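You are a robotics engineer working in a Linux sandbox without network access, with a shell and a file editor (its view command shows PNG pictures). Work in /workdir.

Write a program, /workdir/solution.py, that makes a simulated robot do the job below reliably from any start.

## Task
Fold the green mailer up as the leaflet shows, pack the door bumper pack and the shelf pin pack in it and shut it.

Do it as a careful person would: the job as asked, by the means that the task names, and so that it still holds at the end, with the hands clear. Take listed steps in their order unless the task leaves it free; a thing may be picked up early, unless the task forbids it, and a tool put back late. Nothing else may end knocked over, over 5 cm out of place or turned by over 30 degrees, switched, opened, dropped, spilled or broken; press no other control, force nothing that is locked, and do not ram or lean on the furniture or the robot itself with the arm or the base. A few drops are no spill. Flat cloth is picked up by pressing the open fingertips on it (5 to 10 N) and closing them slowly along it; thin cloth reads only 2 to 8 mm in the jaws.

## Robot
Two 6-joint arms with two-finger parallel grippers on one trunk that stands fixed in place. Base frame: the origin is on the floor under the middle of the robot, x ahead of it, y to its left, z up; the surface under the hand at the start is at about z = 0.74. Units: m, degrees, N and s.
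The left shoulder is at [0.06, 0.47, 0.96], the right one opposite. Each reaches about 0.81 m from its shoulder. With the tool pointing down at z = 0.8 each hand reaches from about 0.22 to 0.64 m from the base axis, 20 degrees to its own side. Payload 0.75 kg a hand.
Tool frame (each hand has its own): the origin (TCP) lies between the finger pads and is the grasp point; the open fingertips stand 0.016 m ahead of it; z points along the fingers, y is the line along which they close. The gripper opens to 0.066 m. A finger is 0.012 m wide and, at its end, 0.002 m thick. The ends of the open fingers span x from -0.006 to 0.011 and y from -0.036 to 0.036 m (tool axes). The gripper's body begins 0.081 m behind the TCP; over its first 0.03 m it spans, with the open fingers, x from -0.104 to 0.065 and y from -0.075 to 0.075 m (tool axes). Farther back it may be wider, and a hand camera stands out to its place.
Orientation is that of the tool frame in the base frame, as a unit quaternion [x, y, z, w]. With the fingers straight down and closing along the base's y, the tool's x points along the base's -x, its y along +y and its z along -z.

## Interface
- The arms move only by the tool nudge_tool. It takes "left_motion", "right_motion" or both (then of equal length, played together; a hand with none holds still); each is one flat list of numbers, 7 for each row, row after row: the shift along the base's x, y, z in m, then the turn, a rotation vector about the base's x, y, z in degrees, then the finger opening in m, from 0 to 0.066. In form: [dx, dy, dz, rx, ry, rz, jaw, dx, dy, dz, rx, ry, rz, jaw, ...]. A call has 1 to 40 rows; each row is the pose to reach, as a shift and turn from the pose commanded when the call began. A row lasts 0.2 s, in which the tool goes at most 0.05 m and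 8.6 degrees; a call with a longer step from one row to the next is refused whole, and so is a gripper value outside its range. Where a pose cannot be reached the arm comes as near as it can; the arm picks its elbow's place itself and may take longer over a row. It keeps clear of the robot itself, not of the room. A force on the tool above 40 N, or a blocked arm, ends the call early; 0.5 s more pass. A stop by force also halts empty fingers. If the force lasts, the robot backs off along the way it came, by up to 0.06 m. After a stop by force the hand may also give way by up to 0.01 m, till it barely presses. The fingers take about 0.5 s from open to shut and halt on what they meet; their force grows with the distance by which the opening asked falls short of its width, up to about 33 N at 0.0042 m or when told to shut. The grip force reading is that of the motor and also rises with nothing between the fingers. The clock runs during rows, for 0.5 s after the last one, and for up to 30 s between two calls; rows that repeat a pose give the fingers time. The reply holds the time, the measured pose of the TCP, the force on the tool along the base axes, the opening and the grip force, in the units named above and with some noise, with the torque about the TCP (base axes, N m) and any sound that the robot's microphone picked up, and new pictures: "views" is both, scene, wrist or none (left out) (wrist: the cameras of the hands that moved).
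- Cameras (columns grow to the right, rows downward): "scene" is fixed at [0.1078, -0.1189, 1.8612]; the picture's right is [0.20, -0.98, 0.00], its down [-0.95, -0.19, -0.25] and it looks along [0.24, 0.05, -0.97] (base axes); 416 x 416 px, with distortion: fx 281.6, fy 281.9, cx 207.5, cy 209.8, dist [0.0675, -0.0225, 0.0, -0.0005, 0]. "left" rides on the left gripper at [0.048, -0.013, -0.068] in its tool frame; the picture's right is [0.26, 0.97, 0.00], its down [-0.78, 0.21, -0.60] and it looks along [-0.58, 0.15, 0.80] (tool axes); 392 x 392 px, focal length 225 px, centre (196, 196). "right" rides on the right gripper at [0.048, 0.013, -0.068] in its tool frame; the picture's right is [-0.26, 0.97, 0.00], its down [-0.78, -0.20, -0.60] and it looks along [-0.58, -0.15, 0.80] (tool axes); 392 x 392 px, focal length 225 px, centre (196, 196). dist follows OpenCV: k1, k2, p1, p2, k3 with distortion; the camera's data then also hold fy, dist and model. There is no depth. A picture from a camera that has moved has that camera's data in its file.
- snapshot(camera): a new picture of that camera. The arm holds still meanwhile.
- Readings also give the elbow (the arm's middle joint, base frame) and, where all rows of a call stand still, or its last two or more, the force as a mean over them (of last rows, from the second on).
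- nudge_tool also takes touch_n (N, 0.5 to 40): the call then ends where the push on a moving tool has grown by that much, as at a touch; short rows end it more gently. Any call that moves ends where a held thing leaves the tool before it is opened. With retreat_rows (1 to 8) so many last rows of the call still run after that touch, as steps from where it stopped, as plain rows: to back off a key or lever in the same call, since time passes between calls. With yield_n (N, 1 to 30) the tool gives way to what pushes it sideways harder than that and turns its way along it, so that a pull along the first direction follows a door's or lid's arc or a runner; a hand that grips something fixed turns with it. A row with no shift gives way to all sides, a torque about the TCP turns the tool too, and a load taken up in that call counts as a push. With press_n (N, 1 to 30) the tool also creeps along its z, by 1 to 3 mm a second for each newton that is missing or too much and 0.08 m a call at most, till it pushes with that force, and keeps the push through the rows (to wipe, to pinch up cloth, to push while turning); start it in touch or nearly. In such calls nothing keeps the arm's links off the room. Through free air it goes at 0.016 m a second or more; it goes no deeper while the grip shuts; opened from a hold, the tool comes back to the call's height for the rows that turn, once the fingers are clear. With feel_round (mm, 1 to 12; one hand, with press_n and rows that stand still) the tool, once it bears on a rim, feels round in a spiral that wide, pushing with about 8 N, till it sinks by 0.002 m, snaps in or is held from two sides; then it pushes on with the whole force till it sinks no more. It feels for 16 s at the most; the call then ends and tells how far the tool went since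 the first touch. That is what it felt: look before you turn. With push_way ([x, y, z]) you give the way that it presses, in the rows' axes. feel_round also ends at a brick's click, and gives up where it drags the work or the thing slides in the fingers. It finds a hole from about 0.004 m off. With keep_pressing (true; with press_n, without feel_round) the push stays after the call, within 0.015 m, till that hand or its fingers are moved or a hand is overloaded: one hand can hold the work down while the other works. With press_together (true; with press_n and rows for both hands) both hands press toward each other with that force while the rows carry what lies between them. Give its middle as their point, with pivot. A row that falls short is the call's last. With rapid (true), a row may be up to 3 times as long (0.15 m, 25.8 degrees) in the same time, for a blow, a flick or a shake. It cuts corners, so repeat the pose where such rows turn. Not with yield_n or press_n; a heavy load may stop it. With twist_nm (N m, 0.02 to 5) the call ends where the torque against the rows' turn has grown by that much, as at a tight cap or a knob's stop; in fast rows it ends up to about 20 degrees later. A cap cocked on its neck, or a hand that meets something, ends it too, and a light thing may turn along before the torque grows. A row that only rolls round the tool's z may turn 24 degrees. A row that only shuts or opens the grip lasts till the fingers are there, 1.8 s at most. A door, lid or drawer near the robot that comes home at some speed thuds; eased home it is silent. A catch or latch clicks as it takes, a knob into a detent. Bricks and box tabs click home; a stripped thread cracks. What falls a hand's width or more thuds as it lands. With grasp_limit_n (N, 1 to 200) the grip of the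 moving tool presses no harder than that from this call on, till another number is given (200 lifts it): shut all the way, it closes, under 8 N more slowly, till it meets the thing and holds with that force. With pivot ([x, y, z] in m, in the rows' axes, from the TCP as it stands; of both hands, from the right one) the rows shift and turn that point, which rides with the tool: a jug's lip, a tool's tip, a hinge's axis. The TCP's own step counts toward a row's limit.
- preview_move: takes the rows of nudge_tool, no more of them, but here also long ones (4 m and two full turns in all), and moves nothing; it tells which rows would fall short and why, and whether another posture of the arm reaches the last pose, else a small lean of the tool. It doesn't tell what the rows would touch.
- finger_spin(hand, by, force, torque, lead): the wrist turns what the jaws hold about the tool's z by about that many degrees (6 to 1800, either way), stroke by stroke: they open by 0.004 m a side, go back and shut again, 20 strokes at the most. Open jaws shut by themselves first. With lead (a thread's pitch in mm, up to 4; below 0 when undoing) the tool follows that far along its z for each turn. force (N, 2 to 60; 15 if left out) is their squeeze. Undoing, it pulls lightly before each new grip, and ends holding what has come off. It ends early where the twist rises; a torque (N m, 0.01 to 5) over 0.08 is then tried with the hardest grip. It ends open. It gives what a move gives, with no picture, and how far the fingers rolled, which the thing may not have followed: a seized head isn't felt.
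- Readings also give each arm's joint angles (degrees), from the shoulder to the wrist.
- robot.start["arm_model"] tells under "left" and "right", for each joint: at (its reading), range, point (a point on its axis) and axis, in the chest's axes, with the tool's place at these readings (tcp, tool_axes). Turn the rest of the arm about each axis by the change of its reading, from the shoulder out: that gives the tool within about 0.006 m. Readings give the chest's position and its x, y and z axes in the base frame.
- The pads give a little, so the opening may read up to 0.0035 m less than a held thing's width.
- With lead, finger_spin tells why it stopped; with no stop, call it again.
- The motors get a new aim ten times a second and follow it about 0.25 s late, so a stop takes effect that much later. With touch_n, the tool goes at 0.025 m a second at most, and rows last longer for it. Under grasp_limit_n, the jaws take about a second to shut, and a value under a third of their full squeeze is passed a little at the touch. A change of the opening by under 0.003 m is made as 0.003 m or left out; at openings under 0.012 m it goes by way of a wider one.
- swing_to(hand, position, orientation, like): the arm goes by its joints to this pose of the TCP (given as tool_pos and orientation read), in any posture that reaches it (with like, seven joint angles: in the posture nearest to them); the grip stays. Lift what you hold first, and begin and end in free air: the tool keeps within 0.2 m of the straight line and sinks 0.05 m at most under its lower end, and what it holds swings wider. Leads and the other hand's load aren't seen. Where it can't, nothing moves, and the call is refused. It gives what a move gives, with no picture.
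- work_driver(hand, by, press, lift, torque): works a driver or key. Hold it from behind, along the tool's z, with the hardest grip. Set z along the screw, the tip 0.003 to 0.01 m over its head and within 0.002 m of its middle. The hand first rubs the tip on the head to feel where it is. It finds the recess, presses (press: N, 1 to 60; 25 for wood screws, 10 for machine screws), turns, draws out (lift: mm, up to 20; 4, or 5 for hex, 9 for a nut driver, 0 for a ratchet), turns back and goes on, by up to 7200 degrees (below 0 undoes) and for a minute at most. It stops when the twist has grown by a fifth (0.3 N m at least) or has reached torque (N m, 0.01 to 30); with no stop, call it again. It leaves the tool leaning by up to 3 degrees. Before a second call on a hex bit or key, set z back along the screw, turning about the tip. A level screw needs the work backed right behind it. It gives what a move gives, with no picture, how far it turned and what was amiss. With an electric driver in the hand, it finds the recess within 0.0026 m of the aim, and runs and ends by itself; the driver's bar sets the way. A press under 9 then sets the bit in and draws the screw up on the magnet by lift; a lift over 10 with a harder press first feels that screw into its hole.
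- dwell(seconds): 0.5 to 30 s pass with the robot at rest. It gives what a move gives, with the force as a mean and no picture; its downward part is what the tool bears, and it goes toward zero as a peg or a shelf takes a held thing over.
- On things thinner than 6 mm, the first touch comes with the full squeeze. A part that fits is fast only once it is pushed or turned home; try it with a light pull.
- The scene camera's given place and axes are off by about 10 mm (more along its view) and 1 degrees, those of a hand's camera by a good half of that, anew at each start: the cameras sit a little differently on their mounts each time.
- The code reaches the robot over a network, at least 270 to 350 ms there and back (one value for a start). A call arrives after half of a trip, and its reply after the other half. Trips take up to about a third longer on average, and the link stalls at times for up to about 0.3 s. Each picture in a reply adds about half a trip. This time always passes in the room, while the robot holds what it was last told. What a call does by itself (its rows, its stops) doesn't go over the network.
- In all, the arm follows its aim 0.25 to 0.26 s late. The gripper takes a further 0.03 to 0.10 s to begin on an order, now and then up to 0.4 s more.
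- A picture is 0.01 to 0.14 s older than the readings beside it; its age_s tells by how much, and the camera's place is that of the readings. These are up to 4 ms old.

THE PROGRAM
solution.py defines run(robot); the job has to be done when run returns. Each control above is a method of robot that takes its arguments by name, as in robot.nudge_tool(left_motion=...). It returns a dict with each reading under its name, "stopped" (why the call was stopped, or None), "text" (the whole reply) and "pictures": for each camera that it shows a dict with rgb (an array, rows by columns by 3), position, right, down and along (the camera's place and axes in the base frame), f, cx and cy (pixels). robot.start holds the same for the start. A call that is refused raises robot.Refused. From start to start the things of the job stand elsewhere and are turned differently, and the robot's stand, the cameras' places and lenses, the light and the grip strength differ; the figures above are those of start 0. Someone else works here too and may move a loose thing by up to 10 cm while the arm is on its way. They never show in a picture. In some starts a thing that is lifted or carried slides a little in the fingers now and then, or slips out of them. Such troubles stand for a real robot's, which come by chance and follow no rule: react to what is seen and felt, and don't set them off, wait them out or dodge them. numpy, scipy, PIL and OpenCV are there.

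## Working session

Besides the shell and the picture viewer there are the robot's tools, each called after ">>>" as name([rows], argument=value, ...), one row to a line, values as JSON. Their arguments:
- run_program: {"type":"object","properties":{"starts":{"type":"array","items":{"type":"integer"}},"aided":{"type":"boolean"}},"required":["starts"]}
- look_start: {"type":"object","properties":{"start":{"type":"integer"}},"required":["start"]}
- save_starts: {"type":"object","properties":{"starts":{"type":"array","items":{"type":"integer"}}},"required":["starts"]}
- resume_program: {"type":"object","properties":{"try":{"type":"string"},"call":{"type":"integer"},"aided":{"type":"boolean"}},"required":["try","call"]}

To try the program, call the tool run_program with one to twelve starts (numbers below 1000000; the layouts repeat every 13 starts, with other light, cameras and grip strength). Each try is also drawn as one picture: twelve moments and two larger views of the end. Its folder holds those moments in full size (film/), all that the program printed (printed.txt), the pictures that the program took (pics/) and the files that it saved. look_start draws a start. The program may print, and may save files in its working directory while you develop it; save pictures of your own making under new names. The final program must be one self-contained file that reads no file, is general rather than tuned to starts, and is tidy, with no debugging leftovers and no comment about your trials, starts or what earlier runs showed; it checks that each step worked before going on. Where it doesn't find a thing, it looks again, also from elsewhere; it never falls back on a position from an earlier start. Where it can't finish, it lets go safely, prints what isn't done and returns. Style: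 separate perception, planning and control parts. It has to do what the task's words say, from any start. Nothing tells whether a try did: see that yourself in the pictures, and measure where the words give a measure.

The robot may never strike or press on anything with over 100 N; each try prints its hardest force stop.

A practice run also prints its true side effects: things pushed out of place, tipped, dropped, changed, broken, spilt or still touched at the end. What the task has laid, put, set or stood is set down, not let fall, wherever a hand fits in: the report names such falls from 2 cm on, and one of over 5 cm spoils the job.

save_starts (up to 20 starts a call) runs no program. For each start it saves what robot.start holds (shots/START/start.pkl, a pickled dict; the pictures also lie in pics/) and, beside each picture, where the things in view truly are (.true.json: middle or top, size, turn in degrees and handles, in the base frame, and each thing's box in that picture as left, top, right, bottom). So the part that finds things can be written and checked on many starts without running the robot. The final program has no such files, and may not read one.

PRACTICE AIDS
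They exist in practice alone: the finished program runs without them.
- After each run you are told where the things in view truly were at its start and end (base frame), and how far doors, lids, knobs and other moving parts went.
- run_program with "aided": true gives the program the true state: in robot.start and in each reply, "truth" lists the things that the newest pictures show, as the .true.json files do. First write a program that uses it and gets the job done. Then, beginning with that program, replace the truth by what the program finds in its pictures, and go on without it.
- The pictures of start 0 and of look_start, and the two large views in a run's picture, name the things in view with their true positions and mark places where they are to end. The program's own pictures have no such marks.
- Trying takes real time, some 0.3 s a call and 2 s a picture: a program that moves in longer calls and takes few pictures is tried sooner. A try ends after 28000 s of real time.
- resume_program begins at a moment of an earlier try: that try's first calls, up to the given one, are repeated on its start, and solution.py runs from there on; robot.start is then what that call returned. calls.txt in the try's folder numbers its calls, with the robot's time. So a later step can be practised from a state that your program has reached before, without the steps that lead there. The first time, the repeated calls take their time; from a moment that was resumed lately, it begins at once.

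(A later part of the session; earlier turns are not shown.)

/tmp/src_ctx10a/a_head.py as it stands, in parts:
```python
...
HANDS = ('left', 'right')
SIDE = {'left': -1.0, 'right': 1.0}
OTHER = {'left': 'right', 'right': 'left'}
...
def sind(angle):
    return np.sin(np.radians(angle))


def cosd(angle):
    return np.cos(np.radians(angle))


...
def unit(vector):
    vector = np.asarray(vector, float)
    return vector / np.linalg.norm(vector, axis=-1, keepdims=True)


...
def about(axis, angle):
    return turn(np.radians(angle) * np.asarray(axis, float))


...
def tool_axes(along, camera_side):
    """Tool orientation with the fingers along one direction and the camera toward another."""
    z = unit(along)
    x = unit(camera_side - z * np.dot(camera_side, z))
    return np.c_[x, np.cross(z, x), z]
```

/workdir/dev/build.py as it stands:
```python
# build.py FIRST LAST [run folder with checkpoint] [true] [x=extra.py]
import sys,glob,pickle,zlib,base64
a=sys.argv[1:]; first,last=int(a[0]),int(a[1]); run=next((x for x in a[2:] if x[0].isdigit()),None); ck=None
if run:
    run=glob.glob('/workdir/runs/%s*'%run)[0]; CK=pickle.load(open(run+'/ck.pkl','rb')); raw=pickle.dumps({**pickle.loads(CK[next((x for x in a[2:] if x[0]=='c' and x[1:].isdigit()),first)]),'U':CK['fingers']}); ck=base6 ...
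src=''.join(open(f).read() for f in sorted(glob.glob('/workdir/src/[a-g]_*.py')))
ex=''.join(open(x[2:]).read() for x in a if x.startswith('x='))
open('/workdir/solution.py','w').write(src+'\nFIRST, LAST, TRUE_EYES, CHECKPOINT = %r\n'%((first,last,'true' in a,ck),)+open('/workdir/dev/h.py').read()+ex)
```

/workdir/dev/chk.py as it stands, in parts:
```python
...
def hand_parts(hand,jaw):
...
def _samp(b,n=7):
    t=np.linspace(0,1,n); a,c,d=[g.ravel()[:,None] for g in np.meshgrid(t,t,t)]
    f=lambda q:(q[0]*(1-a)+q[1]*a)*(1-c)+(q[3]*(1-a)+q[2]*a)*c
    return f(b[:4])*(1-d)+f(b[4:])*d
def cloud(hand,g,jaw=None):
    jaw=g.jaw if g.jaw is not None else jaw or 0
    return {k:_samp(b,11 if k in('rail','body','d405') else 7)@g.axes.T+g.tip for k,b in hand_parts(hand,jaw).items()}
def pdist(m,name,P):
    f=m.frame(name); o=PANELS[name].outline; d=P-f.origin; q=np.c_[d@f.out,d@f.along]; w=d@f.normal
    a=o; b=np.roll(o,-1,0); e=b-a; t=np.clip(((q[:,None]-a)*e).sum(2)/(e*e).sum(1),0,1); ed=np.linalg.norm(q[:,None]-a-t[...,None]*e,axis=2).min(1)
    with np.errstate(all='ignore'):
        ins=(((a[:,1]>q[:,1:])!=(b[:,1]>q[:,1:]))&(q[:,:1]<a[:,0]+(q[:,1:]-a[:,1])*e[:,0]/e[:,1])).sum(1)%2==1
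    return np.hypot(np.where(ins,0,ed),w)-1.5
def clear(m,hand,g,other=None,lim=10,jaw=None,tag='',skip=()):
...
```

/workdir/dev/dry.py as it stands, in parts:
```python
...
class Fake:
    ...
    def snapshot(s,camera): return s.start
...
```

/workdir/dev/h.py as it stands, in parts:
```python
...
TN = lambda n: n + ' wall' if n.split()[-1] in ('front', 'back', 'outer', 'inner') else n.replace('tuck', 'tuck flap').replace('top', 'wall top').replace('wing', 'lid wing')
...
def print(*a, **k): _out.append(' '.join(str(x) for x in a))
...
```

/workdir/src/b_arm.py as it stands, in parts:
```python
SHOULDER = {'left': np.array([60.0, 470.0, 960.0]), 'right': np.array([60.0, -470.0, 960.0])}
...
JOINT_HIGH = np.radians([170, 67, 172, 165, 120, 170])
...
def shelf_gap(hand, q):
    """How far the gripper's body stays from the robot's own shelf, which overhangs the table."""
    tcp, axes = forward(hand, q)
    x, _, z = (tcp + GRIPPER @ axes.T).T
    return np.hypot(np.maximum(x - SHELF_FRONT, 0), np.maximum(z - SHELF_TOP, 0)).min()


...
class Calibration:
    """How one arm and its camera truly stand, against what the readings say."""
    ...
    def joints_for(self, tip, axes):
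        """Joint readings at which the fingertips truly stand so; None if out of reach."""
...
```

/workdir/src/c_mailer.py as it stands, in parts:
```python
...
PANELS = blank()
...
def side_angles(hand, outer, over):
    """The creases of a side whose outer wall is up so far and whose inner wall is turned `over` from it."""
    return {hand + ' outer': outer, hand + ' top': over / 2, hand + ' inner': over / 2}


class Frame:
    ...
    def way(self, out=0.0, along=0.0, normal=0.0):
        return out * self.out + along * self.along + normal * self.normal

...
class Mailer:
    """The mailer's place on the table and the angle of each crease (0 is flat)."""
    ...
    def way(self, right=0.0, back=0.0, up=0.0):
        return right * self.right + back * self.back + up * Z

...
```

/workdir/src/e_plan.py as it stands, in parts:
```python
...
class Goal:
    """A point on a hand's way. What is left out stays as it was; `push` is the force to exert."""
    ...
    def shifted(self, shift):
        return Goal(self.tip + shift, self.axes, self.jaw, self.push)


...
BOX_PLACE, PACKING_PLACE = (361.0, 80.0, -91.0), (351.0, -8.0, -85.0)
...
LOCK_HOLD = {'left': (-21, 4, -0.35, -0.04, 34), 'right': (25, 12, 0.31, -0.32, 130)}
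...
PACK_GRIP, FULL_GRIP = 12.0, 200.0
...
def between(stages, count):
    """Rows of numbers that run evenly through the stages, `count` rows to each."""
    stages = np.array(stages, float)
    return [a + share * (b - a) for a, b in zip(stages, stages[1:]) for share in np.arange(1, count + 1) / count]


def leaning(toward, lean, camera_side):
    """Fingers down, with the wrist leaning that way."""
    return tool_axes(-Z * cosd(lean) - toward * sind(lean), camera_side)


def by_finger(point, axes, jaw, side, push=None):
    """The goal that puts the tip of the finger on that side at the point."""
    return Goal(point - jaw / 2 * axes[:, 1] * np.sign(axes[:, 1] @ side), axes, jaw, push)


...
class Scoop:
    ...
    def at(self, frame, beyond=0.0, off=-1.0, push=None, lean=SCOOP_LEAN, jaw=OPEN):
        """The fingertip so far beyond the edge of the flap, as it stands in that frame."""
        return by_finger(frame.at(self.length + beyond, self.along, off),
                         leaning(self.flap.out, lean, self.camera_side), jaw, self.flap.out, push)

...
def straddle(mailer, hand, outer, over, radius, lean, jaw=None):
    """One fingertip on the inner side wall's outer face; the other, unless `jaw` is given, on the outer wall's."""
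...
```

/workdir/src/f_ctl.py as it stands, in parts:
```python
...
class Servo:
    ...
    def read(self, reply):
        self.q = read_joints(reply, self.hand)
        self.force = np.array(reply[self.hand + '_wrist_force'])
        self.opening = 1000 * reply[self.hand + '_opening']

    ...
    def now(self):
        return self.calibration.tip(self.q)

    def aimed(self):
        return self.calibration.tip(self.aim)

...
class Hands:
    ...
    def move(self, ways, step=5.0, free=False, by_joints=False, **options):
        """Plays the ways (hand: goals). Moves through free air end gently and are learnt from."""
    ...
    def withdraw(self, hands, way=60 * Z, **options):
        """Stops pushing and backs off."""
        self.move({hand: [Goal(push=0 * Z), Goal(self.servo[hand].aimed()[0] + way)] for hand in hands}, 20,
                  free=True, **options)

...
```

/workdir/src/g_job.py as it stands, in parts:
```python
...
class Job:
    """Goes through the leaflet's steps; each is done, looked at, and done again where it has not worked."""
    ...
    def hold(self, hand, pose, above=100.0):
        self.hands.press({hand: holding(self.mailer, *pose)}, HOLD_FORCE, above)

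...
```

```bash
cd /workdir; cat > /tmp/s1.py <<'E'
exec(open('/workdir/dev/chk.py').read())
from scipy.spatial import cKDTree
for hand in HANDS:
    P=OTHER[hand]; s=SIDE[hand]
    m=Mailer(*BOX_PLACE,{'front':90,'back':90,'lid':-30,**{'%s %s ear'%(h,w):90 for h in HANDS for w in('front','back')},**side_angles(hand,90,180),**(side_angles(P,48,16) if hand=='right' else side_angles(P,90,180))})
    for tilt in (0,18,-25,-35):
      G=[straddle(m,hand,90,180,r,0,8) for r in (44,54)]; G=[Goal(g.tip,about(m.right,tilt)@g.axes,8) for g in G]; clear(m,hand,G[1],tag='tilt %d'%tilt,skip=[hand+' inner',hand+' outer',hand+' top',hand+' front ear',hand+' back ear'])
      T=cKDTree(np.vstack([p for g in G for p in cloud(hand,g).values()])); res=[]
      for v in ((35,48) if tilt>=0 else (-35,-50)):
       for slope in (20,30,40):
        for yaw in range(-30,61,15):
          for roll in range(0,360,45):
            d=m.way(s*cosd(yaw)*cosd(slope),sind(yaw)*cosd(slope),-sind(slope)); up=unit(Z-d*d[2]); ax=tool_axes(d,about(d,roll*s)@up)
            g=Goal(m.at(s*101,v,71),ax,0); q=Calibration(P).joints_for(g.tip,ax)
            if q is None or shelf_gap(P,q)<30 or np.linalg.norm(g.tip-215*d-SHOULDER[P])>585 or np.degrees(q[4])<20 or np.degrees(JOINT_HIGH-q).min()<8: continue
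            C=cloud(P,g); do=min(T.query(p)[0].min() for p in C.values())
            if do<6: continue
            dm,w=min((pdist(m,n,p).min(),k+'/'+n) for k,p in C.items() for n in PANELS if not k.startswith('tip') and not(k.startswith('fing') and n.startswith(hand)))
            res.append((round(min(do,dm+4)),round(do),round(dm),w,v,slope,yaw,roll,np.degrees(q).round().astype(int).tolist()))
      print(hand,tilt,len(res)); [print('  ',r) for r in sorted(res,reverse=True)[:4]]
E
python3 /tmp/s1.py
```

```text
tilt 0 l r401  [ 46  30 108  -8  37  52] 
left 0 0
tilt 18 l r359  [ 54  28 119 -50  26  97] cam/front 9
left 18 0
tilt -25 l r471  [38 41 89 12 65 31] d405/lid -1; d405/left wing -1
left -25 39
   (13, 21, 9, 'fing+/front', -50, 40, 45, 270, [76, 56, 59, -53, 30, -19])
   (13, 17, 9, 'fing-/front', -50, 40, 45, 90, [76, 56, 59, -53, 30, 161])
   (12, 18, 8, 'fing+/front', -50, 40, 45, 180, [76, 56, 59, -53, 30, 71])
   (12, 12, 12, 'fing+/front', -35, 40, 45, 225, [74, 57, 58, -51, 30, 23])
tilt -35 l r499  [36 47 80 16 77 28] carr+/back 8; carr+/left wing 5; fing-/back 2; carr-/back 5; carr-/lid 5; carr-/left wing 5; rail/lid 1; rail/left wing 1; d405/lid 1; d405/left wing 1; body/lid -1; body/tuck -0; body/left wing -1
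left -35 65
   (17, 25, 13, 'fing+/front', -35, 40, 45, 270, [74, 57, 58, -51, 30, -22])
   (17, 21, 13, 'fing-/front', -35, 40, 45, 90, [74, 57, 58, -51, 30, 158])
   (17, 17, 14, 'fing-/front', -50, 40, 0, 45, [63, 55, 62, 52, 25, 68])
   (17, 17, 14, 'fing+/front', -50, 40, 0, 225, [63, 55, 62, 52, 25, -112])
tilt 0 r r528  [59 49 70 -7 57 64] 
right 0 14
   (3, 18, -1, 'body/left wing', 48, 20, -15, 0, [36, 54, 78, 88, 62, 52])
   (3, 15, -1, 'body/lid', 48, 20, -15, 180, [36, 54, 78, 88, 62, -128])
   (3, 14, -1, 'carr-/lid', 48, 20, -15, 270, [36, 54, 78, 88, 62, 142])
   (3, 13, -1, 'body/left wing', 48, 30, -15, 270, [38, 51, 77, 76, 56, 152])
tilt 18 r r498  [ 65  46  81 -32  47  87] cam/front 9
right 18 79
   (3, 37, -1, 'fing-/lid', 48, 20, -15, 45, [36, 54, 78, 88, 62, 7])
   (3, 36, -1, 'carr-/lid', 48, 20, -15, 270, [36, 54, 78, 88, 62, 142])
   (3, 32, -1, 'rail/lid', 48, 20, -15, 135, [36, 54, 78, 88, 62, -83])
   (3, 28, -1, 'cam/lid', 35, 30, -30, 180, [38, 57, 63, 66, 70, -115])
tilt -25 r r580  [51 62 45 14 84 49] d405/lid -1; d405/right wing -1
right -25 51
   (13, 17, 9, 'fing+/front', -50, 40, 45, 90, [70, 32, 110, -115, 20, -137])
   (12, 18, 8, 'fing-/front', -50, 40, 45, 180, [70, 32, 110, -115, 20, 133])
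   (12, 17, 8, 'fing+/front', -35, 30, 60, 90, [75, 38, 106, -109, 40, -130])
   (11, 23, 7, 'fing+/front', -50, 30, 45, 90, [71, 34, 114, -137, 33, -114])
tilt -35 r r602 UNREACHABLE [ 48  74  24  21 100  50] fing+/back 2; carr+/back 5; carr+/lid 5; carr+/right wing 5; carr-/back 8; carr-/right wing 5; rail/lid 1; rail/right wing 1; d405/lid 1; d405/right wing 1; body/lid -1; body/tuck -0; body/right wing -1
right -35 88
   (17, 29, 13, 'fing+/front', -35, 40, 60, 90, [73, 35, 103, -88, 31, -152])
   (17, 17, 15, 'fing+/front', -35, 30, 15, 135, [55, 35, 113, 143, 32, -113])
   (17, 17, 14, 'fing-/front', -50, 40, 0, 225, [52, 34, 106, 94, 29, -167])
   (17, 17, 14, 'fing+/front', -50, 40, 0, 45, [52, 34, 106, 94, 29, 13])
```

```bash
cd /workdir; cat > dev/e26.py <<'E'

def _st(s, tag, h):
    r = s.hands.robot
    if r.dry: return
    hr = s.hands.reply; r.fresh = {}; r.snapshot(camera=h); r.snapshot(camera=OTHER[h]); T = r.fresh; m = s.mailer; M = np.array([m.right, m.back, Z])
    print(r.n, tag, [T.get(TN(h + ' ' + n), {}).get('now') for n in ('outer', 'top', 'inner')], 'tilt', T.get('green mailer', {}).get('tilt'), 'tip', M @ (s.hands[h].now()[0] - m.at()), 'F', M @ s.hands[h].force, 'op %.1f' % s.hands[h].opening, 'grip', hr[h + '_grip_force'], hr.get('heard', ''))
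def _exp(s):
    hands, h, m = s.hands, 'right', s.mailer
    out = SIDE[h] * m.right
    hands.withdraw(['left'], 90 * Z)
    hands.move({h: [Goal(push=-32 * Z)] + [Goal()] * 3})
    for g in (25, 22): hands.move({h: [Goal()] * 7}, grasp_limit_n=g)
    _st(s, 'push', h)
    s.hold('left', LOCK_HOLD['left'])
    tip = hands[h].now()[0] + 4.7 * out
    def pose(roll, jaw, rise, push): return by_finger(tip + rise * Z, about(m.right, 7) @ leaning(out, roll, -m.back), jaw, out, push)
    hands.move({h: [pose(0, 0, 0, -9 * out).shifted(-4.7 * out)]}); _st(s, 'inward', h)
    hands.move({h: [pose(0, j, 0, -9 * out) for j in (12, 12, 15, 18, 22, 26, 30, 30, 30)]}, grasp_limit_n=FULL_GRIP); _st(s, 'open', h)
    hands.move({h: [pose(r, j, z, -9 * out) for r, j, z in between([(0, 30, 0), (30, 50, 3), (62, 50, 8)], 7)]}); _st(s, 'rolled', h)
    hands.move({h: [pose(62, j, 8, -9 * out) for j in (46, 42, 38, 38)]}); _st(s, 'touch', h)
    for f in (15, 28):
        hands.move({h: [Goal(push=-5 * out - f * Z)] + [Goal()] * 4}); _st(s, 'press %d' % f, h)
Job.steps = lambda s: [('x', lambda: _exp(s))] * 20
E
python3 dev/build.py 7 7 054_start27 c290 x=dev/e26.py; python3 dev/dry.py 1
```

```text
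resume 054_start27 call 290
== step 7 x call 290 t 0
   1 _exp hands.withdraw(['left'], 90 * Z) :: l.tip/lbe -1 r.fing/rfe -1 r.tip/rbe -1 r.rail/ri 9
   2 _exp hands.move({h: [Goal(push=-32 * Z)] + [Goal()] * 3 :: r.fing/rfe -1 r.tip/rbe -1 r.rail/ri 9
   8 _exp>hold self.hands.press({hand: holding(self.mailer, *pose :: r.fing/rfe -1 r.tip/rbe -1 r.rail/ri 9 l.d405/li 10
   10 _exp hands.move({h: [pose(0, j, 0, -9 * out) for j in ( :: l.d405/li 10 r.tip/rfe 2 r.rail/ri 9 HANDS 27
   11 _exp hands.move({h: [pose(r, j, z, -9 * out) for r, j,  :: l.d405/li 10 r.tip/rbe 3 r.rail/ri 2 r.carr/ri -1 r.fing/ro -1 r.fing/rt -1 r.cam/ri -1
   12 _exp hands.move({h: [pose(62, j, 8, -9 * out) for j in  :: l.d405/li 10 r.fing/ro -1 r.fing/rt -0 r.cam/ri 0
== end call 304 t 37
dry 14 calls 37 s
```

>>> resume_program(try="054_start27", call=290, aided=true)

```text
start 27: the program ran to its end; ended at 954 s after 28 calls; force stops 0; side effects: spares is still touched; spares right roll is still touched; spares right inner is still touched; picture: runs/056_start27/film.png
truly, at the start (base frame, m): green mailer middle [0.271, 0.039, 0.741], turned -101.0 degrees; door bumper pack middle [0.37, -0.211, 0.749], turned 131.0 degrees; green mailer inside top [0.275, 0.039, 0.743], turned -101.0 degrees; shelf pin pack middle [0.575, 0.235, 0.749], turned -8.0 degrees; green mailer right outer wall middle [0.245, -0.093, 0.741], turned to 0.0 degrees (shut 90.0, open 0.0); green mailer left outer wall middle [0.296, 0.172, 0.741], turned to 0.0 degrees (shut 90.0, open 0.0); green mailer left back ear middle [0.388, 0.148, 0.741], turned to 0.0 degrees (shut 90.0, open 0.0); green mailer left wall top middle [0.303, 0.206, 0.741], turned to 0.0 degrees (shut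 90.0, open 0.0); green mailer right wall top middle [0.239, -0.128, 0.741], turned to 0.0 degrees (shut 90.0, open 0.0); green mailer right back ear middle [0.339, -0.105, 0.741], turned to 0.0 degrees (shut 90.0, open 0.0); green mailer left inner wall middle [0.309, 0.24, 0.741], turned to 0.0 degrees (shut 90.0, open 0.0); green mailer right inner wall middle [0.232, -0.161, 0.741], turned to 0.0 degrees (shut 90.0, open 0.0); green mailer right front ear middle [0.154, -0.069, 0.741], turned to -0.0 degrees (shut 90.0, open 0.0); green mailer back wall middle [0.365, 0.021, 0.741], turned to -0.0 degrees (shut 90.0, open 0.0); green mailer left front ear middle [0.203, 0.183, 0.741], turned to -0.0 degrees (shut 90.0, open 0.0); green mailer left lid wing middle [0.48, 0.117, 0.741], turned to 0.0 degrees (shut 90.0, open 0.0)
truly, at the end (base frame, m): green mailer middle [0.365, 0.079, 0.741], turned -90.0 degrees; door bumper pack middle [0.362, -0.379, 0.749], turned 180.0 degrees; green mailer inside top [0.369, 0.079, 0.743], turned -90.0 degrees; shelf pin pack middle [0.345, 0.446, 0.749], turned 180.0 degrees; green mailer right outer wall middle [0.365, -0.025, 0.773], turned to 87.8 degrees (shut 90.0, open 0.0); green mailer right wall top middle [0.365, -0.023, 0.806], turned to 70.2 degrees (shut 90.0, open 0.0); green mailer right inner wall middle [0.365, -0.002, 0.782], turned to 75.0 degrees (shut 90.0, open 0.0); green mailer back wall middle [0.433, 0.079, 0.773], turned to 82.7 degrees (shut 90.0, open 0.0); green mailer front wall middle [0.302, 0.079, 0.773], turned to 91.2 degrees (shut 90.0, open 0.0); green mailer left back ear middle [0.405, 0.18, 0.775], turned to 87.8 degrees (shut 90.0, open 0.0); green mailer left front ear middle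 [0.331, 0.18, 0.771], turned to 88.4 degrees (shut 90.0, open 0.0); green mailer left outer wall middle [0.366, 0.204, 0.765], turned to 46.7 degrees (shut 90.0, open 0.0); green mailer right lid wing middle [0.48, -0.037, 0.851], turned to 0.3 degrees (shut 90.0, open 0.0); green mailer lid middle [0.479, 0.079, 0.85], turned to -35.1 degrees (shut 90.0, open 0.0); green mailer left inner wall middle [0.366, 0.246, 0.819], turned to 5.6 degrees (shut 90.0, open 0.0); green mailer left lid wing middle [0.478, 0.194, 0.853], turned to 7.0 degrees (shut 90.0, open 0.0)
truly, parts that move: green mailer right outer wall turns from 90 (shut) to 0 (open) degrees: 0 at the start, 0 to 90.4 on the way, 87.8 at the end; green mailer left outer wall turns from 90 (shut) to 0 (open) degrees: 0 at the start, 0 to 46.7 on the way, 46.7 at the end; green mailer left back ear turns from 90 (shut) to 0 (open) degrees: 0 at the start, 0 to 88 on the way, 87.8 at the end; green mailer left wall top turns from 90 (shut) to 0 (open) degrees: 0 at the start, 0 to 5.4 on the way, 5.3 at the end; green mailer right wall top turns from 90 (shut) to 0 (open) degrees: 0 at the start, 0 to 70.5 on the way, 70.2 at the end; green mailer right back ear turns from 90 (shut) to 0 (open) degrees: 0 at the start, 0 to 0 on the way, 0 at the end; green mailer left inner wall turns from 90 (shut) to 0 (open) degrees: 0 at the start, 0 to 5.6 on the way, 5.6 at the end; green mailer right inner wall turns from 90 (shut) to 0 (open) degrees: 0 at the start, 0 to 119 on the way, 75 at the end
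```

```bash
cd /workdir; cat runs/056_start27/out.txt | cut -c1-200
```

```text
== step 7 x call 290 t 911
296 push [90.1, 68.1, 111.9] tilt 0 tip [100.2  -0.6  21.6] F [-1.7  1.9 27.2] op 8.3 grip 21.4 
303 inward [90.3, 70.4, 109.6] tilt 0 tip [99.8 -0.5 21.1] F [2.4 2.4 0.7] op 8.3 grip 21.0 
306 open [90.4, 54.7, 100.2] tilt 0 tip [88.5 -3.8 23.4] F [14.  -5.3 -2.2] op 30.2 grip 5.5 
309 rolled [90.4, 39.8, 70.2] tilt 0 tip [92.6 -1.6 53.8] F [ 6.8 -0.1  0.2] op 48.4 grip 2.7 
312 touch [90.4, 39.8, 70.2] tilt 0 tip [94.5 -0.1 51.4] F [ 8.1 -1.2 -1. ] op 39.0 grip 2.0 
315 press 15 [87.8, 66.5, 78.5] tilt 0 tip [95.6 -1.5 44.2] F [ 2.3  1.1 10.1] op 40.0 grip 4.3 
318 press 28 [87.8, 70.0, 75.2] tilt 0 tip [95.3 -2.3 42.2] F [-4.4  4.9 17.6] op 41.6 grip 8.1 
== end call 318 t 953
```

```bash
cd /workdir
cat > /tmp/s1.py <<'E'
exec(open('/workdir/dev/chk.py').read())
from scipy.spatial import cKDTree
import sys
hand=sys.argv[1]
P=OTHER[hand]; s=SIDE[hand]
m=Mailer(*BOX_PLACE,{'front':90,'back':90,'lid':-30,**{'%s %s ear'%(h,w):90 for h in HANDS for w in('front','back')},**side_angles(hand,90,180),**(side_angles(P,48,16) if hand=='right' else side_angles(P,90,180))})
cand=[]
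for v in (25,38,50):
 for slope in (25,35,45,55):
  for yaw in range(-20,41,10):
   for roll in range(0,360,30):
    d=m.way(s*cosd(yaw)*cosd(slope),sind(yaw)*cosd(slope),-sind(slope)); up=unit(Z-d*d[2]); ax=tool_axes(d,about(d,roll*s)@up)
    g=Goal(m.at(s*101,v,71),ax,0); q=Calibration(P).joints_for(g.tip,ax)
    if q is None or shelf_gap(P,q)<30 or np.linalg.norm(g.tip-215*d-SHOULDER[P])>585 or np.degrees(q[4])<18 or np.degrees(JOINT_HIGH-q).min()<8: continue
    C={k:_samp(b,5)@g.axes.T+g.tip for k,b in hand_parts(P,0).items()}
    dm,w=min((pdist(m,n,p).min(),k+'/'+n) for k,p in C.items() for n in ('back','lid','front','left wing','right wing','base',P+' outer',P+' inner',P+' back ear') if not k.startswith('tip'))
    if dm>4: cand.append((dm,w,v,slope,yaw,roll,q,cloud(P,g)))
print(len(cand))
for v0,tilt in ((0,0),(0,15),(-15,0),(-15,12),(-25,0),(-25,8)):
    G=[straddle(m,hand,90,180,r,0,8) for r in (44,52)]; G=[Goal(g.tip+v0*m.back,about(m.right,tilt)@g.axes,8) for g in G]; clear(m,hand,G[1],tag='v0 %d tilt %d'%(v0,tilt),lim=14,skip=[hand+' inner',hand+' outer',hand+' top',hand+' front ear',hand+' back ear'])
    T=cKDTree(np.vstack([p for g in G for p in cloud(hand,g).values()])); res=[]
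    for dm,w,v,slope,yaw,roll,q,C in cand:
        do,k=min((T.query(p,distance_upper_bound=40)[0].min(),k) for k,p in C.items())
        res.append((round(min(do,dm+4)),round(min(do,99)),k,round(dm),w,v,slope,yaw,roll,np.degrees(q).round().astype(int).tolist()))
    [print('  ',r) for r in sorted(res,reverse=True)[:3]]
E
python3 /tmp/s1.py right > /tmp/r.txt & python3 /tmp/s1.py left; wait; cat /tmp/r.txt
```

```text
0
v0 0 tilt 0 l r401  [ 46  30 108  -8  37  52] d405/lid 12; d405/left wing 12
v0 0 tilt 15 l r365  [ 53  28 117 -41  27  87] cam/front 13
v0 -15 tilt 0 l r391  [ 48  29 111  -9  36  54] 
v0 -15 tilt 12 l r362  [ 53  27 118 -34  28  81] carr-/front 13
v0 -25 tilt 0 l r384  [ 49  28 113  -9  35  55] 
v0 -25 tilt 8 l r365  [ 53  26 117 -25  29  72] carr+/front 13; fing-/front 3; carr-/front 11
209
v0 0 tilt 0 r r528  [59 49 70 -7 58 64] d405/lid 12; d405/right wing 12
   (1, 1, 'rail', 10, 'rail/lid', 50, 25, 10, 150, [43, 43, 98, 118, 39, -113])
   (1, 1, 'rail', 10, 'cam/lid', 38, 45, 10, 240, [47, 39, 92, 68, 25, -151])
   (1, 1, 'rail', 7, 'rail/lid', 50, 45, 0, 330, [44, 43, 84, 61, 36, 117])
v0 0 tilt 15 r r503  [ 64  46  79 -27  48  82] cam/front 13
   (6, 6, 'rail', 4, 'rail/lid', 25, 25, -10, 330, [40, 48, 89, 91, 53, 80])
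   (5, 5, 'rail', 5, 'rail/lid', 25, 25, -10, 150, [40, 48, 89, 91, 53, -100])
   (4, 4, 'rail', 10, 'rail/lid', 38, 35, 0, 150, [43, 42, 91, 86, 38, -88])
v0 -15 tilt 0 r r520  [60 47 73 -7 56 65] 
   (3, 3, 'rail', 5, 'rail/lid', 25, 25, -10, 150, [40, 48, 89, 91, 53, -100])
   (3, 3, 'rail', 4, 'rail/lid', 25, 25, -10, 330, [40, 48, 89, 91, 53, 80])
   (1, 1, 'rail', 14, 'rail/lid', 25, 35, -10, 330, [42, 44, 87, 77, 46, 94])
v0 -15 tilt 12 r r501  [ 65  45  80 -23  49  80] carr+/front 13
   (7, 7, 'rail', 11, 'rail/lid', 38, 45, -10, 330, [43, 45, 80, 58, 45, 113])
   (7, 7, 'rail', 10, 'rail/lid', 38, 35, 0, 150, [43, 42, 91, 86, 38, -88])
   (6, 6, 'rail', 6, 'rail/lid', 25, 25, 0, 210, [42, 44, 97, 106, 45, -168])
v0 -25 tilt 0 r r516  [61 47 75 -8 56 66] 
   (2, 2, 'rail', 14, 'rail/lid', 25, 35, -10, 150, [42, 44, 87, 77, 46, -86])
   (2, 2, 'rail', 10, 'rail/lid', 38, 35, 0, 150, [43, 42, 91, 86, 38, -88])
   (2, 2, 'rail', 5, 'rail/lid', 25, 25, -10, 150, [40, 48, 89, 91, 53, -100])
v0 -25 tilt 8 r r502  [ 64  45  79 -18  51  76] fing+/front 3; carr+/front 11; carr-/front 13
   (7, 7, 'rail', 6, 'rail/lid', 25, 25, 0, 210, [42, 44, 97, 106, 45, -168])
   (6, 6, 'rail', 14, 'rail/lid', 25, 35, -10, 150, [42, 44, 87, 77, 46, -86])
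   (6, 6, 'rail', 10, 'rail/lid', 38, 35, 0, 150, [43, 42, 91, 86, 38, -88])
```

```bash
cd /workdir; python3 - <<'E'
s=open('/tmp/s1.py').read()
s=s.replace("for v in (25,38,50):","for v in (-42,-54):").replace("(25,35,45,55)","(8,15,22)").replace("range(-20,41,10)","range(0,91,15)").replace("((0,0),(0,15),(-15,0),(-15,12),(-25,0),(-25,8))","((0,0),(0,-4),(8,0))").replace("(44,52)","(44,49)").replace("'back','lid','front','left wing','right wing','base',P+' outer',P+' inner',P+' back ear'","'front','base',P+' outer',P+' inner',P+' front ear'").replace("if dm>4:","if dm>4 and min(p[:,2].min() for p in C.values())>752:").replace("[:3]]","[:5]]")
open('/tmp/s2.py','w').write(s)
E
python3 /tmp/s2.py right > /tmp/r.txt & python3 /tmp/s2.py left; wait; cat /tmp/r.txt
```

```text
10
v0 0 tilt 0 l r401  [ 46  29 108  -8  38  52] d405/lid 13; d405/left wing 13
   (1, 1, 'fing-', 9, 'fing+/front', -42, 22, 0, 210, [60, 56, 71, 115, 29, -159])
   (1, 1, 'fing+', 8, 'fing-/front', -42, 15, 0, 120, [60, 59, 73, 128, 36, -82])
   (1, 1, 'fing+', 5, 'fing-/front', -42, 22, 45, 90, [77, 58, 69, -108, 32, -146])
   (1, 1, 'fing+', 5, 'fing-/front', -42, 22, 30, 90, [72, 54, 77, -146, 22, -117])
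   (1, 1, 'fing+', 5, 'fing-/front', -54, 22, 30, 90, [73, 54, 78, -144, 23, -118])
v0 0 tilt -4 l r412  [ 45  31 106  -3  42  46] d405/lid 3; d405/left wing 3
   (2, 2, 'fing-', 8, 'fing-/front', -42, 15, 0, 120, [60, 59, 73, 128, 36, -82])
   (2, 2, 'fing+', 5, 'fing-/front', -54, 22, 30, 90, [73, 54, 78, -144, 23, -118])
   (1, 1, 'rail', 9, 'fing+/front', -42, 22, 0, 210, [60, 56, 71, 115, 29, -159])
   (1, 1, 'rail', 4, 'rail/front', -42, 22, 0, 30, [60, 56, 71, 115, 29, 21])
   (1, 1, 'fing-', 13, 'fing-/front', -42, 22, 0, 120, [60, 56, 71, 115, 29, -69])
v0 8 tilt 0 l r407  [ 46  30 107  -8  38  51] d405/lid 6; d405/left wing 6
   (1, 1, 'rail', 4, 'rail/front', -42, 22, 0, 30, [60, 56, 71, 115, 29, 21])
   (1, 1, 'fing-', 9, 'fing+/front', -42, 22, 0, 210, [60, 56, 71, 115, 29, -159])
   (1, 1, 'fing-', 8, 'fing-/front', -42, 15, 0, 120, [60, 59, 73, 128, 36, -82])
   (1, 1, 'fing-', 4, 'fing+/front', -42, 22, 30, 180, [72, 54, 77, -146, 22, 153])
   (1, 1, 'fing+', 13, 'fing-/front', -42, 22, 0, 120, [60, 56, 71, 115, 29, -69])
12
v0 0 tilt 0 r r528  [59 49 70 -7 58 63] d405/lid 13; d405/right wing 13
   (1, 1, 'fing-', 8, 'fing+/front', -42, 22, 15, 150, [55, 38, 116, 151, 44, -137])
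   (1, 1, 'fing-', 8, 'fing+/front', -42, 15, 0, 120, [47, 44, 110, 127, 57, -98])
   (1, 1, 'fing-', 5, 'fing-/front', -54, 22, 0, 150, [49, 39, 112, 125, 48, -124])
   (1, 1, 'fing-', 5, 'fing+/front', -42, 22, 45, 90, [71, 38, 115, -146, 45, -106])
   (1, 1, 'fing+', 7, 'fing-/front', -54, 22, 0, 240, [49, 39, 112, 125, 48, 146])
v0 0 tilt -4 r r535  [57 50 67 -3 61 60] d405/lid 3; d405/right wing 3
   (7, 7, 'fing+', 4, 'fing+/front', -42, 8, 90, 180, [85, 59, 79, -89, 80, 137])
   (2, 2, 'fing+', 8, 'fing+/front', -42, 15, 0, 120, [47, 44, 110, 127, 57, -98])
   (2, 2, 'fing+', 4, 'fing+/front', -42, 22, 90, 180, [83, 52, 82, -79, 70, 130])
   (1, 1, 'rail', 4, 'rail/front', -42, 22, 0, 240, [48, 40, 110, 122, 48, 147])
   (1, 1, 'rail', 4, 'rail/front', -42, 22, 0, 30, [48, 40, 110, 122, 48, -3])
v0 8 tilt 0 r r532  [58 49 69 -7 59 63] d405/lid 6; d405/right wing 6
   (4, 4, 'fing+', 4, 'fing+/front', -42, 8, 90, 180, [85, 59, 79, -89, 80, 137])
   (1, 1, 'rail', 4, 'rail/front', -42, 22, 0, 30, [48, 40, 110, 122, 48, -3])
   (1, 1, 'fing-', 13, 'fing+/front', -42, 22, 0, 120, [48, 40, 110, 122, 48, -93])
   (1, 1, 'fing-', 8, 'fing+/front', -42, 22, 15, 150, [55, 38, 116, 151, 44, -137])
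   (1, 1, 'fing-', 5, 'fing-/front', -54, 22, 0, 150, [49, 39, 112, 125, 48, -124])
```

```bash
cd /workdir
python3 - <<'E'
s=open('/workdir/dev/e26.py').read()
s=s[:s.index('def _exp')]+'''def _exp(s):
    hands, h, m = s.hands, 'right', s.mailer
    out = SIDE[h] * m.right; lean = lambda a: straddle(m, h, 90, 180, 40, -a, 8).axes
    tip = hands[h].now()[0]
    hands.move({h: [Goal(tip, lean(5), 12), Goal(), Goal(), Goal(), Goal(tip + 24 * Z), Goal(), Goal(jaw=0)] + [Goal()] * 5 + [Goal(axes=lean(0)), Goal(), Goal()]}, 4); _st(s, 'high', h)
    hands.withdraw(['left'], 90 * Z)
    hands.move({h: [Goal(push=-32 * Z)] + [Goal()] * 3}); _st(s, 'push', h)
    for a in (-5, 5, -5, 5):
        if hands.clicks > 1: return
        hands.move({h: [Goal(axes=lean(a * k)) for k in np.linspace(-0.8, 1, 10)]}); _st(s, 'lean %d' % a, h)
    hands.move({h: [Goal(axes=lean(0))]})
    for g in (22, 19, 16):
        if hands.clicks > 1: return
        hands.move({h: [Goal(np.r_[hands[h].aimed()[0][:2], hands[h].now()[0][2]])] + [Goal()] * 6}, grasp_limit_n=g); _st(s, 'grip %d' % g, h)
Job.steps = lambda s: [('x', lambda: _exp(s))] * 20
'''
open('/workdir/dev/e27.py','w').write(s)
E
python3 dev/build.py 7 7 054_start27 c290 x=dev/e27.py; python3 dev/dry.py 1 q=1
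```

```text
resume 054_start27 call 290

dry 10 calls 28 s
```

>>> resume_program(try="054_start27", call=290, aided=true)

```text
start 27: the program ran to its end; ended at 946 s after 24 calls; force stops 1, the hardest at 45 N; side effects: spares is still touched; spares right side is still touched; spares right inner is still touched; picture: runs/057_start27/film.png
truly, at the start (base frame, m): green mailer middle [0.271, 0.039, 0.741], turned -101.0 degrees; door bumper pack middle [0.37, -0.211, 0.749], turned 131.0 degrees; green mailer inside top [0.275, 0.039, 0.743], turned -101.0 degrees; shelf pin pack middle [0.575, 0.235, 0.749], turned -8.0 degrees; green mailer right outer wall middle [0.245, -0.093, 0.741], turned to 0.0 degrees (shut 90.0, open 0.0); green mailer left outer wall middle [0.296, 0.172, 0.741], turned to 0.0 degrees (shut 90.0, open 0.0); green mailer left back ear middle [0.388, 0.148, 0.741], turned to 0.0 degrees (shut 90.0, open 0.0); green mailer left wall top middle [0.303, 0.206, 0.741], turned to 0.0 degrees (shut 90.0, open 0.0); green mailer right wall top middle [0.239, -0.128, 0.741], turned to 0.0 degrees (shut 90.0, open 0.0); green mailer right back ear middle [0.339, -0.105, 0.741], turned to 0.0 degrees (shut 90.0, open 0.0); green mailer left inner wall middle [0.309, 0.24, 0.741], turned to 0.0 degrees (shut 90.0, open 0.0); green mailer right inner wall middle [0.232, -0.161, 0.741], turned to 0.0 degrees (shut 90.0, open 0.0); green mailer right front ear middle [0.154, -0.069, 0.741], turned to -0.0 degrees (shut 90.0, open 0.0); green mailer back wall middle [0.365, 0.021, 0.741], turned to -0.0 degrees (shut 90.0, open 0.0); green mailer left front ear middle [0.203, 0.183, 0.741], turned to -0.0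 degrees (shut 90.0, open 0.0); green mailer left lid wing middle [0.48, 0.117, 0.741], turned to 0.0 degrees (shut 90.0, open 0.0)
truly, at the end (base frame, m): green mailer middle [0.359, 0.07, 0.742], turned -90.0 degrees; door bumper pack middle [0.362, -0.379, 0.749], turned 180.0 degrees; green mailer inside top [0.363, 0.07, 0.743], turned -90.0 degrees; shelf pin pack middle [0.345, 0.446, 0.749], turned 180.0 degrees; green mailer right outer wall middle [0.358, -0.033, 0.773], turned to 90.3 degrees (shut 90.0, open 0.0); green mailer right inner wall middle [0.358, -0.026, 0.776], turned to 108.7 degrees (shut 90.0, open 0.0); green mailer right front ear middle [0.324, -0.029, 0.771], turned to 89.9 degrees (shut 90.0, open 0.0); green mailer right wall top middle [0.358, -0.029, 0.806], turned to 71.4 degrees (shut 90.0, open 0.0); green mailer left lid wing middle [0.455, 0.185, 0.86], turned to 7.0 degrees (shut 90.0, open 0.0); green mailer left inner wall middle [0.36, 0.238, 0.818], turned to 5.6 degrees (shut 90.0, open 0.0); green mailer back wall middle [0.422, 0.07, 0.773], turned to 91.0 degrees (shut 90.0, open 0.0); green mailer front wall middle [0.296, 0.071, 0.773], turned to 91.1 degrees (shut 90.0, open 0.0); green mailer lid middle [0.456, 0.07, 0.857], turned to -34.0 degrees (shut 90.0, open 0.0); green mailer left wall top middle [0.36, 0.22, 0.79], turned to 5.3 degrees (shut 90.0, open 0.0); green mailer right lid wing middle [0.456, -0.045, 0.858], turned to 0.3 degrees (shut 90.0, open 0.0); green mailer left back ear middle [0.394, 0.171, 0.771], turned to 87.7 degrees (shut 90.0, open 0.0)
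truly, parts that move: green mailer right outer wall turns from 90 (shut) to 0 (open) degrees: 0 at the start, 0 to 90.4 on the way, 90.3 at the end; green mailer left outer wall turns from 90 (shut) to 0 (open) degrees: 0 at the start, 0 to 46.7 on the way, 46.4 at the end; green mailer left back ear turns from 90 (shut) to 0 (open) degrees: 0 at the start, 0 to 88 on the way, 87.7 at the end; green mailer left wall top turns from 90 (shut) to 0 (open) degrees: 0 at the start, 0 to 5.4 on the way, 5.3 at the end; green mailer right wall top turns from 90 (shut) to 0 (open) degrees: 0 at the start, 0 to 71.4 on the way, 71.4 at the end; green mailer right back ear turns from 90 (shut) to 0 (open) degrees: 0 at the start, 0 to 0 on the way, 0 at the end; green mailer left inner wall turns from 90 (shut) to 0 (open) degrees: 0 at the start, 0 to 5.6 on the way, 5.6 at the end; green mailer right inner wall turns from 90 (shut) to 0 (open) degrees: 0 at the start, 0 to 119.3 on the way, 108.7 at the end
```

```bash
cd /workdir; cat runs/057_start27/out.txt | cut -c1-200
```

```text
== step 7 x call 290 t 911
293 high [90.4, 60.3, 119.3] tilt 5 tip [100.6  -1.3  42.5] F [-7.2  3.3 -3.8] op 8.8 grip 19.0 
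297 push [90.3, 65.6, 114.3] tilt 0 tip [108.8  -7.7  23.9] F [ 1.4 -0.4 14.3] op 8.6 grip 18.0 
300 lean -5 [90.2, 65.4, 114.5] tilt 2 tip [109.1  -7.7  23.2] F [-2.2  1.6 11.8] op 8.3 grip 17.6 
303 lean 5 [90.4, 68.1, 111.9] tilt 0 tip [109.1  -7.6  22.3] F [ 5.6 -2.8 20.1] op 9.4 grip 19.8 
306 lean -5 [90.1, 67.2, 112.7] tilt 3 tip [109.7  -7.5  22.3] F [-4.6  3.2  9.3] op 8.3 grip 18.3 
309 lean 5 [90.4, 69.0, 111.0] tilt 0 tip [109.5  -7.9  21.2] F [ 4.4 -2.2 18.3] op 9.4 grip 19.9 
313 grip 22 [90.3, 70.5, 109.5] tilt 0 tip [108.7  -5.5   9.7] F [11.3 -7.2 27.1] op 8.6 grip 20.0 
1795, in run < 1824, in <lambda> < 1823, in _exp < 1096, in move < 1180, in _follow <run_path>.Trouble: a move was cut short: stopped in row 4 (right hand): the force on the tool passed its limit at 4
```

```bash
cd /workdir; python3 - <<'E'
s=open('/workdir/dev/e26.py').read()
s=s[:s.index('def _exp')]+'''def _exp(s):
    hands, h, m = s.hands, 'right', s.mailer
    out = SIDE[h] * m.right; lean = lambda a: straddle(m, h, 90, 180, 40, -a, 8).axes
    hands.withdraw(['left'], 90 * Z); s.hold('left', LOCK_HOLD['left'])
    tip = hands[h].now()[0]
    hands.move({h: [Goal(tip, lean(0), 13), Goal(), Goal(), Goal(), Goal(tip + 26 * Z), Goal(), Goal()]}, 4); _st(s, 'up', h)
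    hands.move({h: [Goal(jaw=0)] + [Goal()] * 5}); _st(s, 'high', h)
    hands.withdraw(['left'], 90 * Z)
    hands.move({h: [Goal(push=-24 * Z)] + [Goal()] * 3}); _st(s, 'push', h)
    for a in (5, -5, 5, -5, 5):
        if hands.clicks > 1: return
        hands.move({h: [Goal(axes=lean(a * k)) for k in np.linspace(0, 1, 10)]}); _st(s, 'lean %d' % a, h)
    hands.move({h: [Goal(axes=lean(0))]})
    for f in (28, 32, 35):
        if hands.clicks > 1: return
        hands.move({h: [Goal(np.r_[hands[h].aimed()[0][:2], hands[h].now()[0][2]], push=-f * Z)] + [Goal()] * 10}); _st(s, 'force %d' % f, h)
Job.steps = lambda s: [('x', lambda: _exp(s))] * 20
'''
open('/workdir/dev/e27.py','w').write(s)
E
python3 dev/build.py 7 7 054_start27 c290 x=dev/e27.py; python3 dev/dry.py 1 q=1
```

```text
resume 054_start27 call 290
   10 _exp  :: HANDS 25
dry 18 calls 50 s
```

>>> resume_program(try="054_start27", call=290, aided=true)

```text
start 27: the program ran to its end; ended at 972 s after 40 calls; force stops 0; side effects: spares right side is still touched; spares right inner is still touched; picture: runs/058_start27/film.png
truly, at the start (base frame, m): green mailer middle [0.271, 0.039, 0.741], turned -101.0 degrees; door bumper pack middle [0.37, -0.211, 0.749], turned 131.0 degrees; green mailer inside top [0.275, 0.039, 0.743], turned -101.0 degrees; shelf pin pack middle [0.575, 0.235, 0.749], turned -8.0 degrees; green mailer right outer wall middle [0.245, -0.093, 0.741], turned to 0.0 degrees (shut 90.0, open 0.0); green mailer left outer wall middle [0.296, 0.172, 0.741], turned to 0.0 degrees (shut 90.0, open 0.0); green mailer left back ear middle [0.388, 0.148, 0.741], turned to 0.0 degrees (shut 90.0, open 0.0); green mailer left wall top middle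 [0.303, 0.206, 0.741], turned to 0.0 degrees (shut 90.0, open 0.0); green mailer right wall top middle [0.239, -0.128, 0.741], turned to 0.0 degrees (shut 90.0, open 0.0); green mailer right back ear middle [0.339, -0.105, 0.741], turned to 0.0 degrees (shut 90.0, open 0.0); green mailer left inner wall middle [0.309, 0.24, 0.741], turned to 0.0 degrees (shut 90.0, open 0.0); green mailer right inner wall middle [0.232, -0.161, 0.741], turned to 0.0 degrees (shut 90.0, open 0.0); green mailer right front ear middle [0.154, -0.069, 0.741], turned to -0.0 degrees (shut 90.0, open 0.0); green mailer back wall middle [0.365, 0.021, 0.741], turned to -0.0 degrees (shut 90.0, open 0.0); green mailer left front ear middle [0.203, 0.183, 0.741], turned to -0.0 degrees (shut 90.0, open 0.0); green mailer left lid wing middle [0.48, 0.117, 0.741], turned to 0.0 degrees (shut 90.0, open 0.0)
truly, at the end (base frame, m): green mailer middle [0.367, 0.078, 0.742], turned -90.0 degrees; door bumper pack middle [0.362, -0.379, 0.749], turned 180.0 degrees; green mailer inside top [0.371, 0.078, 0.743], turned -90.0 degrees; shelf pin pack middle [0.345, 0.446, 0.749], turned 180.0 degrees; green mailer right wall top middle [0.366, -0.022, 0.806], turned to 73.3 degrees (shut 90.0, open 0.0); green mailer right inner wall middle [0.366, -0.019, 0.775], turned to 106.8 degrees (shut 90.0, open 0.0); green mailer right outer wall middle [0.366, -0.025, 0.773], turned to 90.3 degrees (shut 90.0, open 0.0); green mailer back wall middle [0.434, 0.078, 0.773], turned to 83.6 degrees (shut 90.0, open 0.0); green mailer lid middle [0.479, 0.078, 0.851], turned to -34.9 degrees (shut 90.0, open 0.0); green mailer front wall middle [0.303, 0.078, 0.773], turned to 91.1 degrees (shut 90.0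, open 0.0); green mailer left back ear middle [0.405, 0.179, 0.775], turned to 87.8 degrees (shut 90.0, open 0.0); green mailer left front ear middle [0.332, 0.179, 0.771], turned to 88.4 degrees (shut 90.0, open 0.0); green mailer right lid wing middle [0.479, -0.038, 0.852], turned to 0.3 degrees (shut 90.0, open 0.0); green mailer left outer wall middle [0.367, 0.203, 0.765], turned to 46.7 degrees (shut 90.0, open 0.0); green mailer left lid wing middle [0.478, 0.193, 0.854], turned to 7.0 degrees (shut 90.0, open 0.0); green mailer left wall top middle [0.367, 0.227, 0.79], turned to 5.3 degrees (shut 90.0, open 0.0)
truly, parts that move: green mailer right outer wall turns from 90 (shut) to 0 (open) degrees: 0 at the start, 0 to 90.4 on the way, 90.3 at the end; green mailer left outer wall turns from 90 (shut) to 0 (open) degrees: 0 at the start, 0 to 46.7 on the way, 46.7 at the end; green mailer left back ear turns from 90 (shut) to 0 (open) degrees: 0 at the start, 0 to 88 on the way, 87.8 at the end; green mailer left wall top turns from 90 (shut) to 0 (open) degrees: 0 at the start, 0 to 5.4 on the way, 5.3 at the end; green mailer right wall top turns from 90 (shut) to 0 (open) degrees: 0 at the start, 0 to 73.3 on the way, 73.3 at the end; green mailer right back ear turns from 90 (shut) to 0 (open) degrees: 0 at the start, 0 to 0 on the way, 0 at the end; green mailer left inner wall turns from 90 (shut) to 0 (open) degrees: 0 at the start, 0 to 5.6 on the way, 5.6 at the end; green mailer right inner wall turns from 90 (shut) to 0 (open) degrees: 0 at the start, 0 to 120.6 on the way, 106.8 at the end
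```

```bash
cd /workdir; cat runs/058_start27/out.txt | cut -c1-200
```

```text
== step 7 x call 290 t 911
298 up [89.7, 55.9, 113.1] tilt 0 tip [98.2 -3.  47.4] F [-3.9  1.6 -4.3] op 12.7 grip 2.0 
301 high [90.4, 58.9, 120.6] tilt 0 tip [99.3 -2.4 47.7] F [-3.1  1.6 -3.5] op 8.1 grip 21.3 
305 push [90.4, 60.6, 119.0] tilt 0 tip [100.2  -1.2  47.9] F [-2.3  1.3 22.6] op 8.1 grip 21.4 
308 lean 5 [90.4, 65.0, 114.9] tilt 0 tip [100.4  -1.3  47.6] F [ 3.4 -1.8 24.6] op 8.6 grip 22.8 
311 lean -5 [90.3, 61.9, 117.7] tilt 3 tip [102.3  -1.2  47.2] F [-1.1  1.2 18. ] op 8.3 grip 23.1 
314 lean 5 [90.4, 66.9, 113.0] tilt 0 tip [100.3  -1.2  46.7] F [ 3.1 -2.3 23.5] op 8.8 grip 24.2 
317 lean -5 [90.3, 63.2, 116.6] tilt 4 tip [103.   -1.3  46.5] F [-1.5  1.4 16.7] op 8.3 grip 22.3 
320 lean 5 [90.4, 68.7, 111.3] tilt 0 tip [100.5  -1.3  45.9] F [ 4.4 -2.6 22.6] op 8.8 grip 23.5 
324 force 28 [90.2, 69.1, 110.9] tilt 0 tip [100.   -1.3  44.9] F [ 0.3  0.3 28.3] op 8.3 grip 22.5 
327 force 32 [90.3, 69.8, 110.2] tilt 0 tip [99.9 -1.1 44.9] F [ 3.6 -3.5 29.8] op 8.3 grip 22.5 
330 force 35 [90.3, 73.1, 107.1] tilt 0 tip [100.   -1.   43.9] F [ 2.1 -0.3 32.8] op 8.3 grip 22.9 
== end call 330 t 970
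```

```bash
cd /workdir; python3 - <<'E'
s=open('/workdir/dev/e26.py').read()
s=s[:s.index('def _exp')]+'''def _exp(s):
    hands, h, m = s.hands, 'right', s.mailer
    out = SIDE[h] * m.right; lean = lambda a: straddle(m, h, 90, 180, 40, -a, 8).axes
    hands.move({h: [Goal(push=-34 * Z)] + [Goal()] * 3}); _st(s, 'push', h)
    for a in (-5, 5) * 5:
        if hands.clicks > 1: return
        hands.move({h: [Goal(np.r_[hands[h].aimed()[0][:2], hands[h].now()[0][2]], lean(a * k)) for k in np.linspace(-0.8, 1, 8)] + [Goal()] * 2}); _st(s, 'lean %d' % a, h)
Job.steps = lambda s: [('x', lambda: _exp(s))] * 20
'''
open('/workdir/dev/e27.py','w').write(s)
E
python3 dev/build.py 7 7 054_start27 c290 x=dev/e27.py; python3 dev/dry.py 1 q=1
```

```text
resume 054_start27 call 290

dry 11 calls 32 s
```

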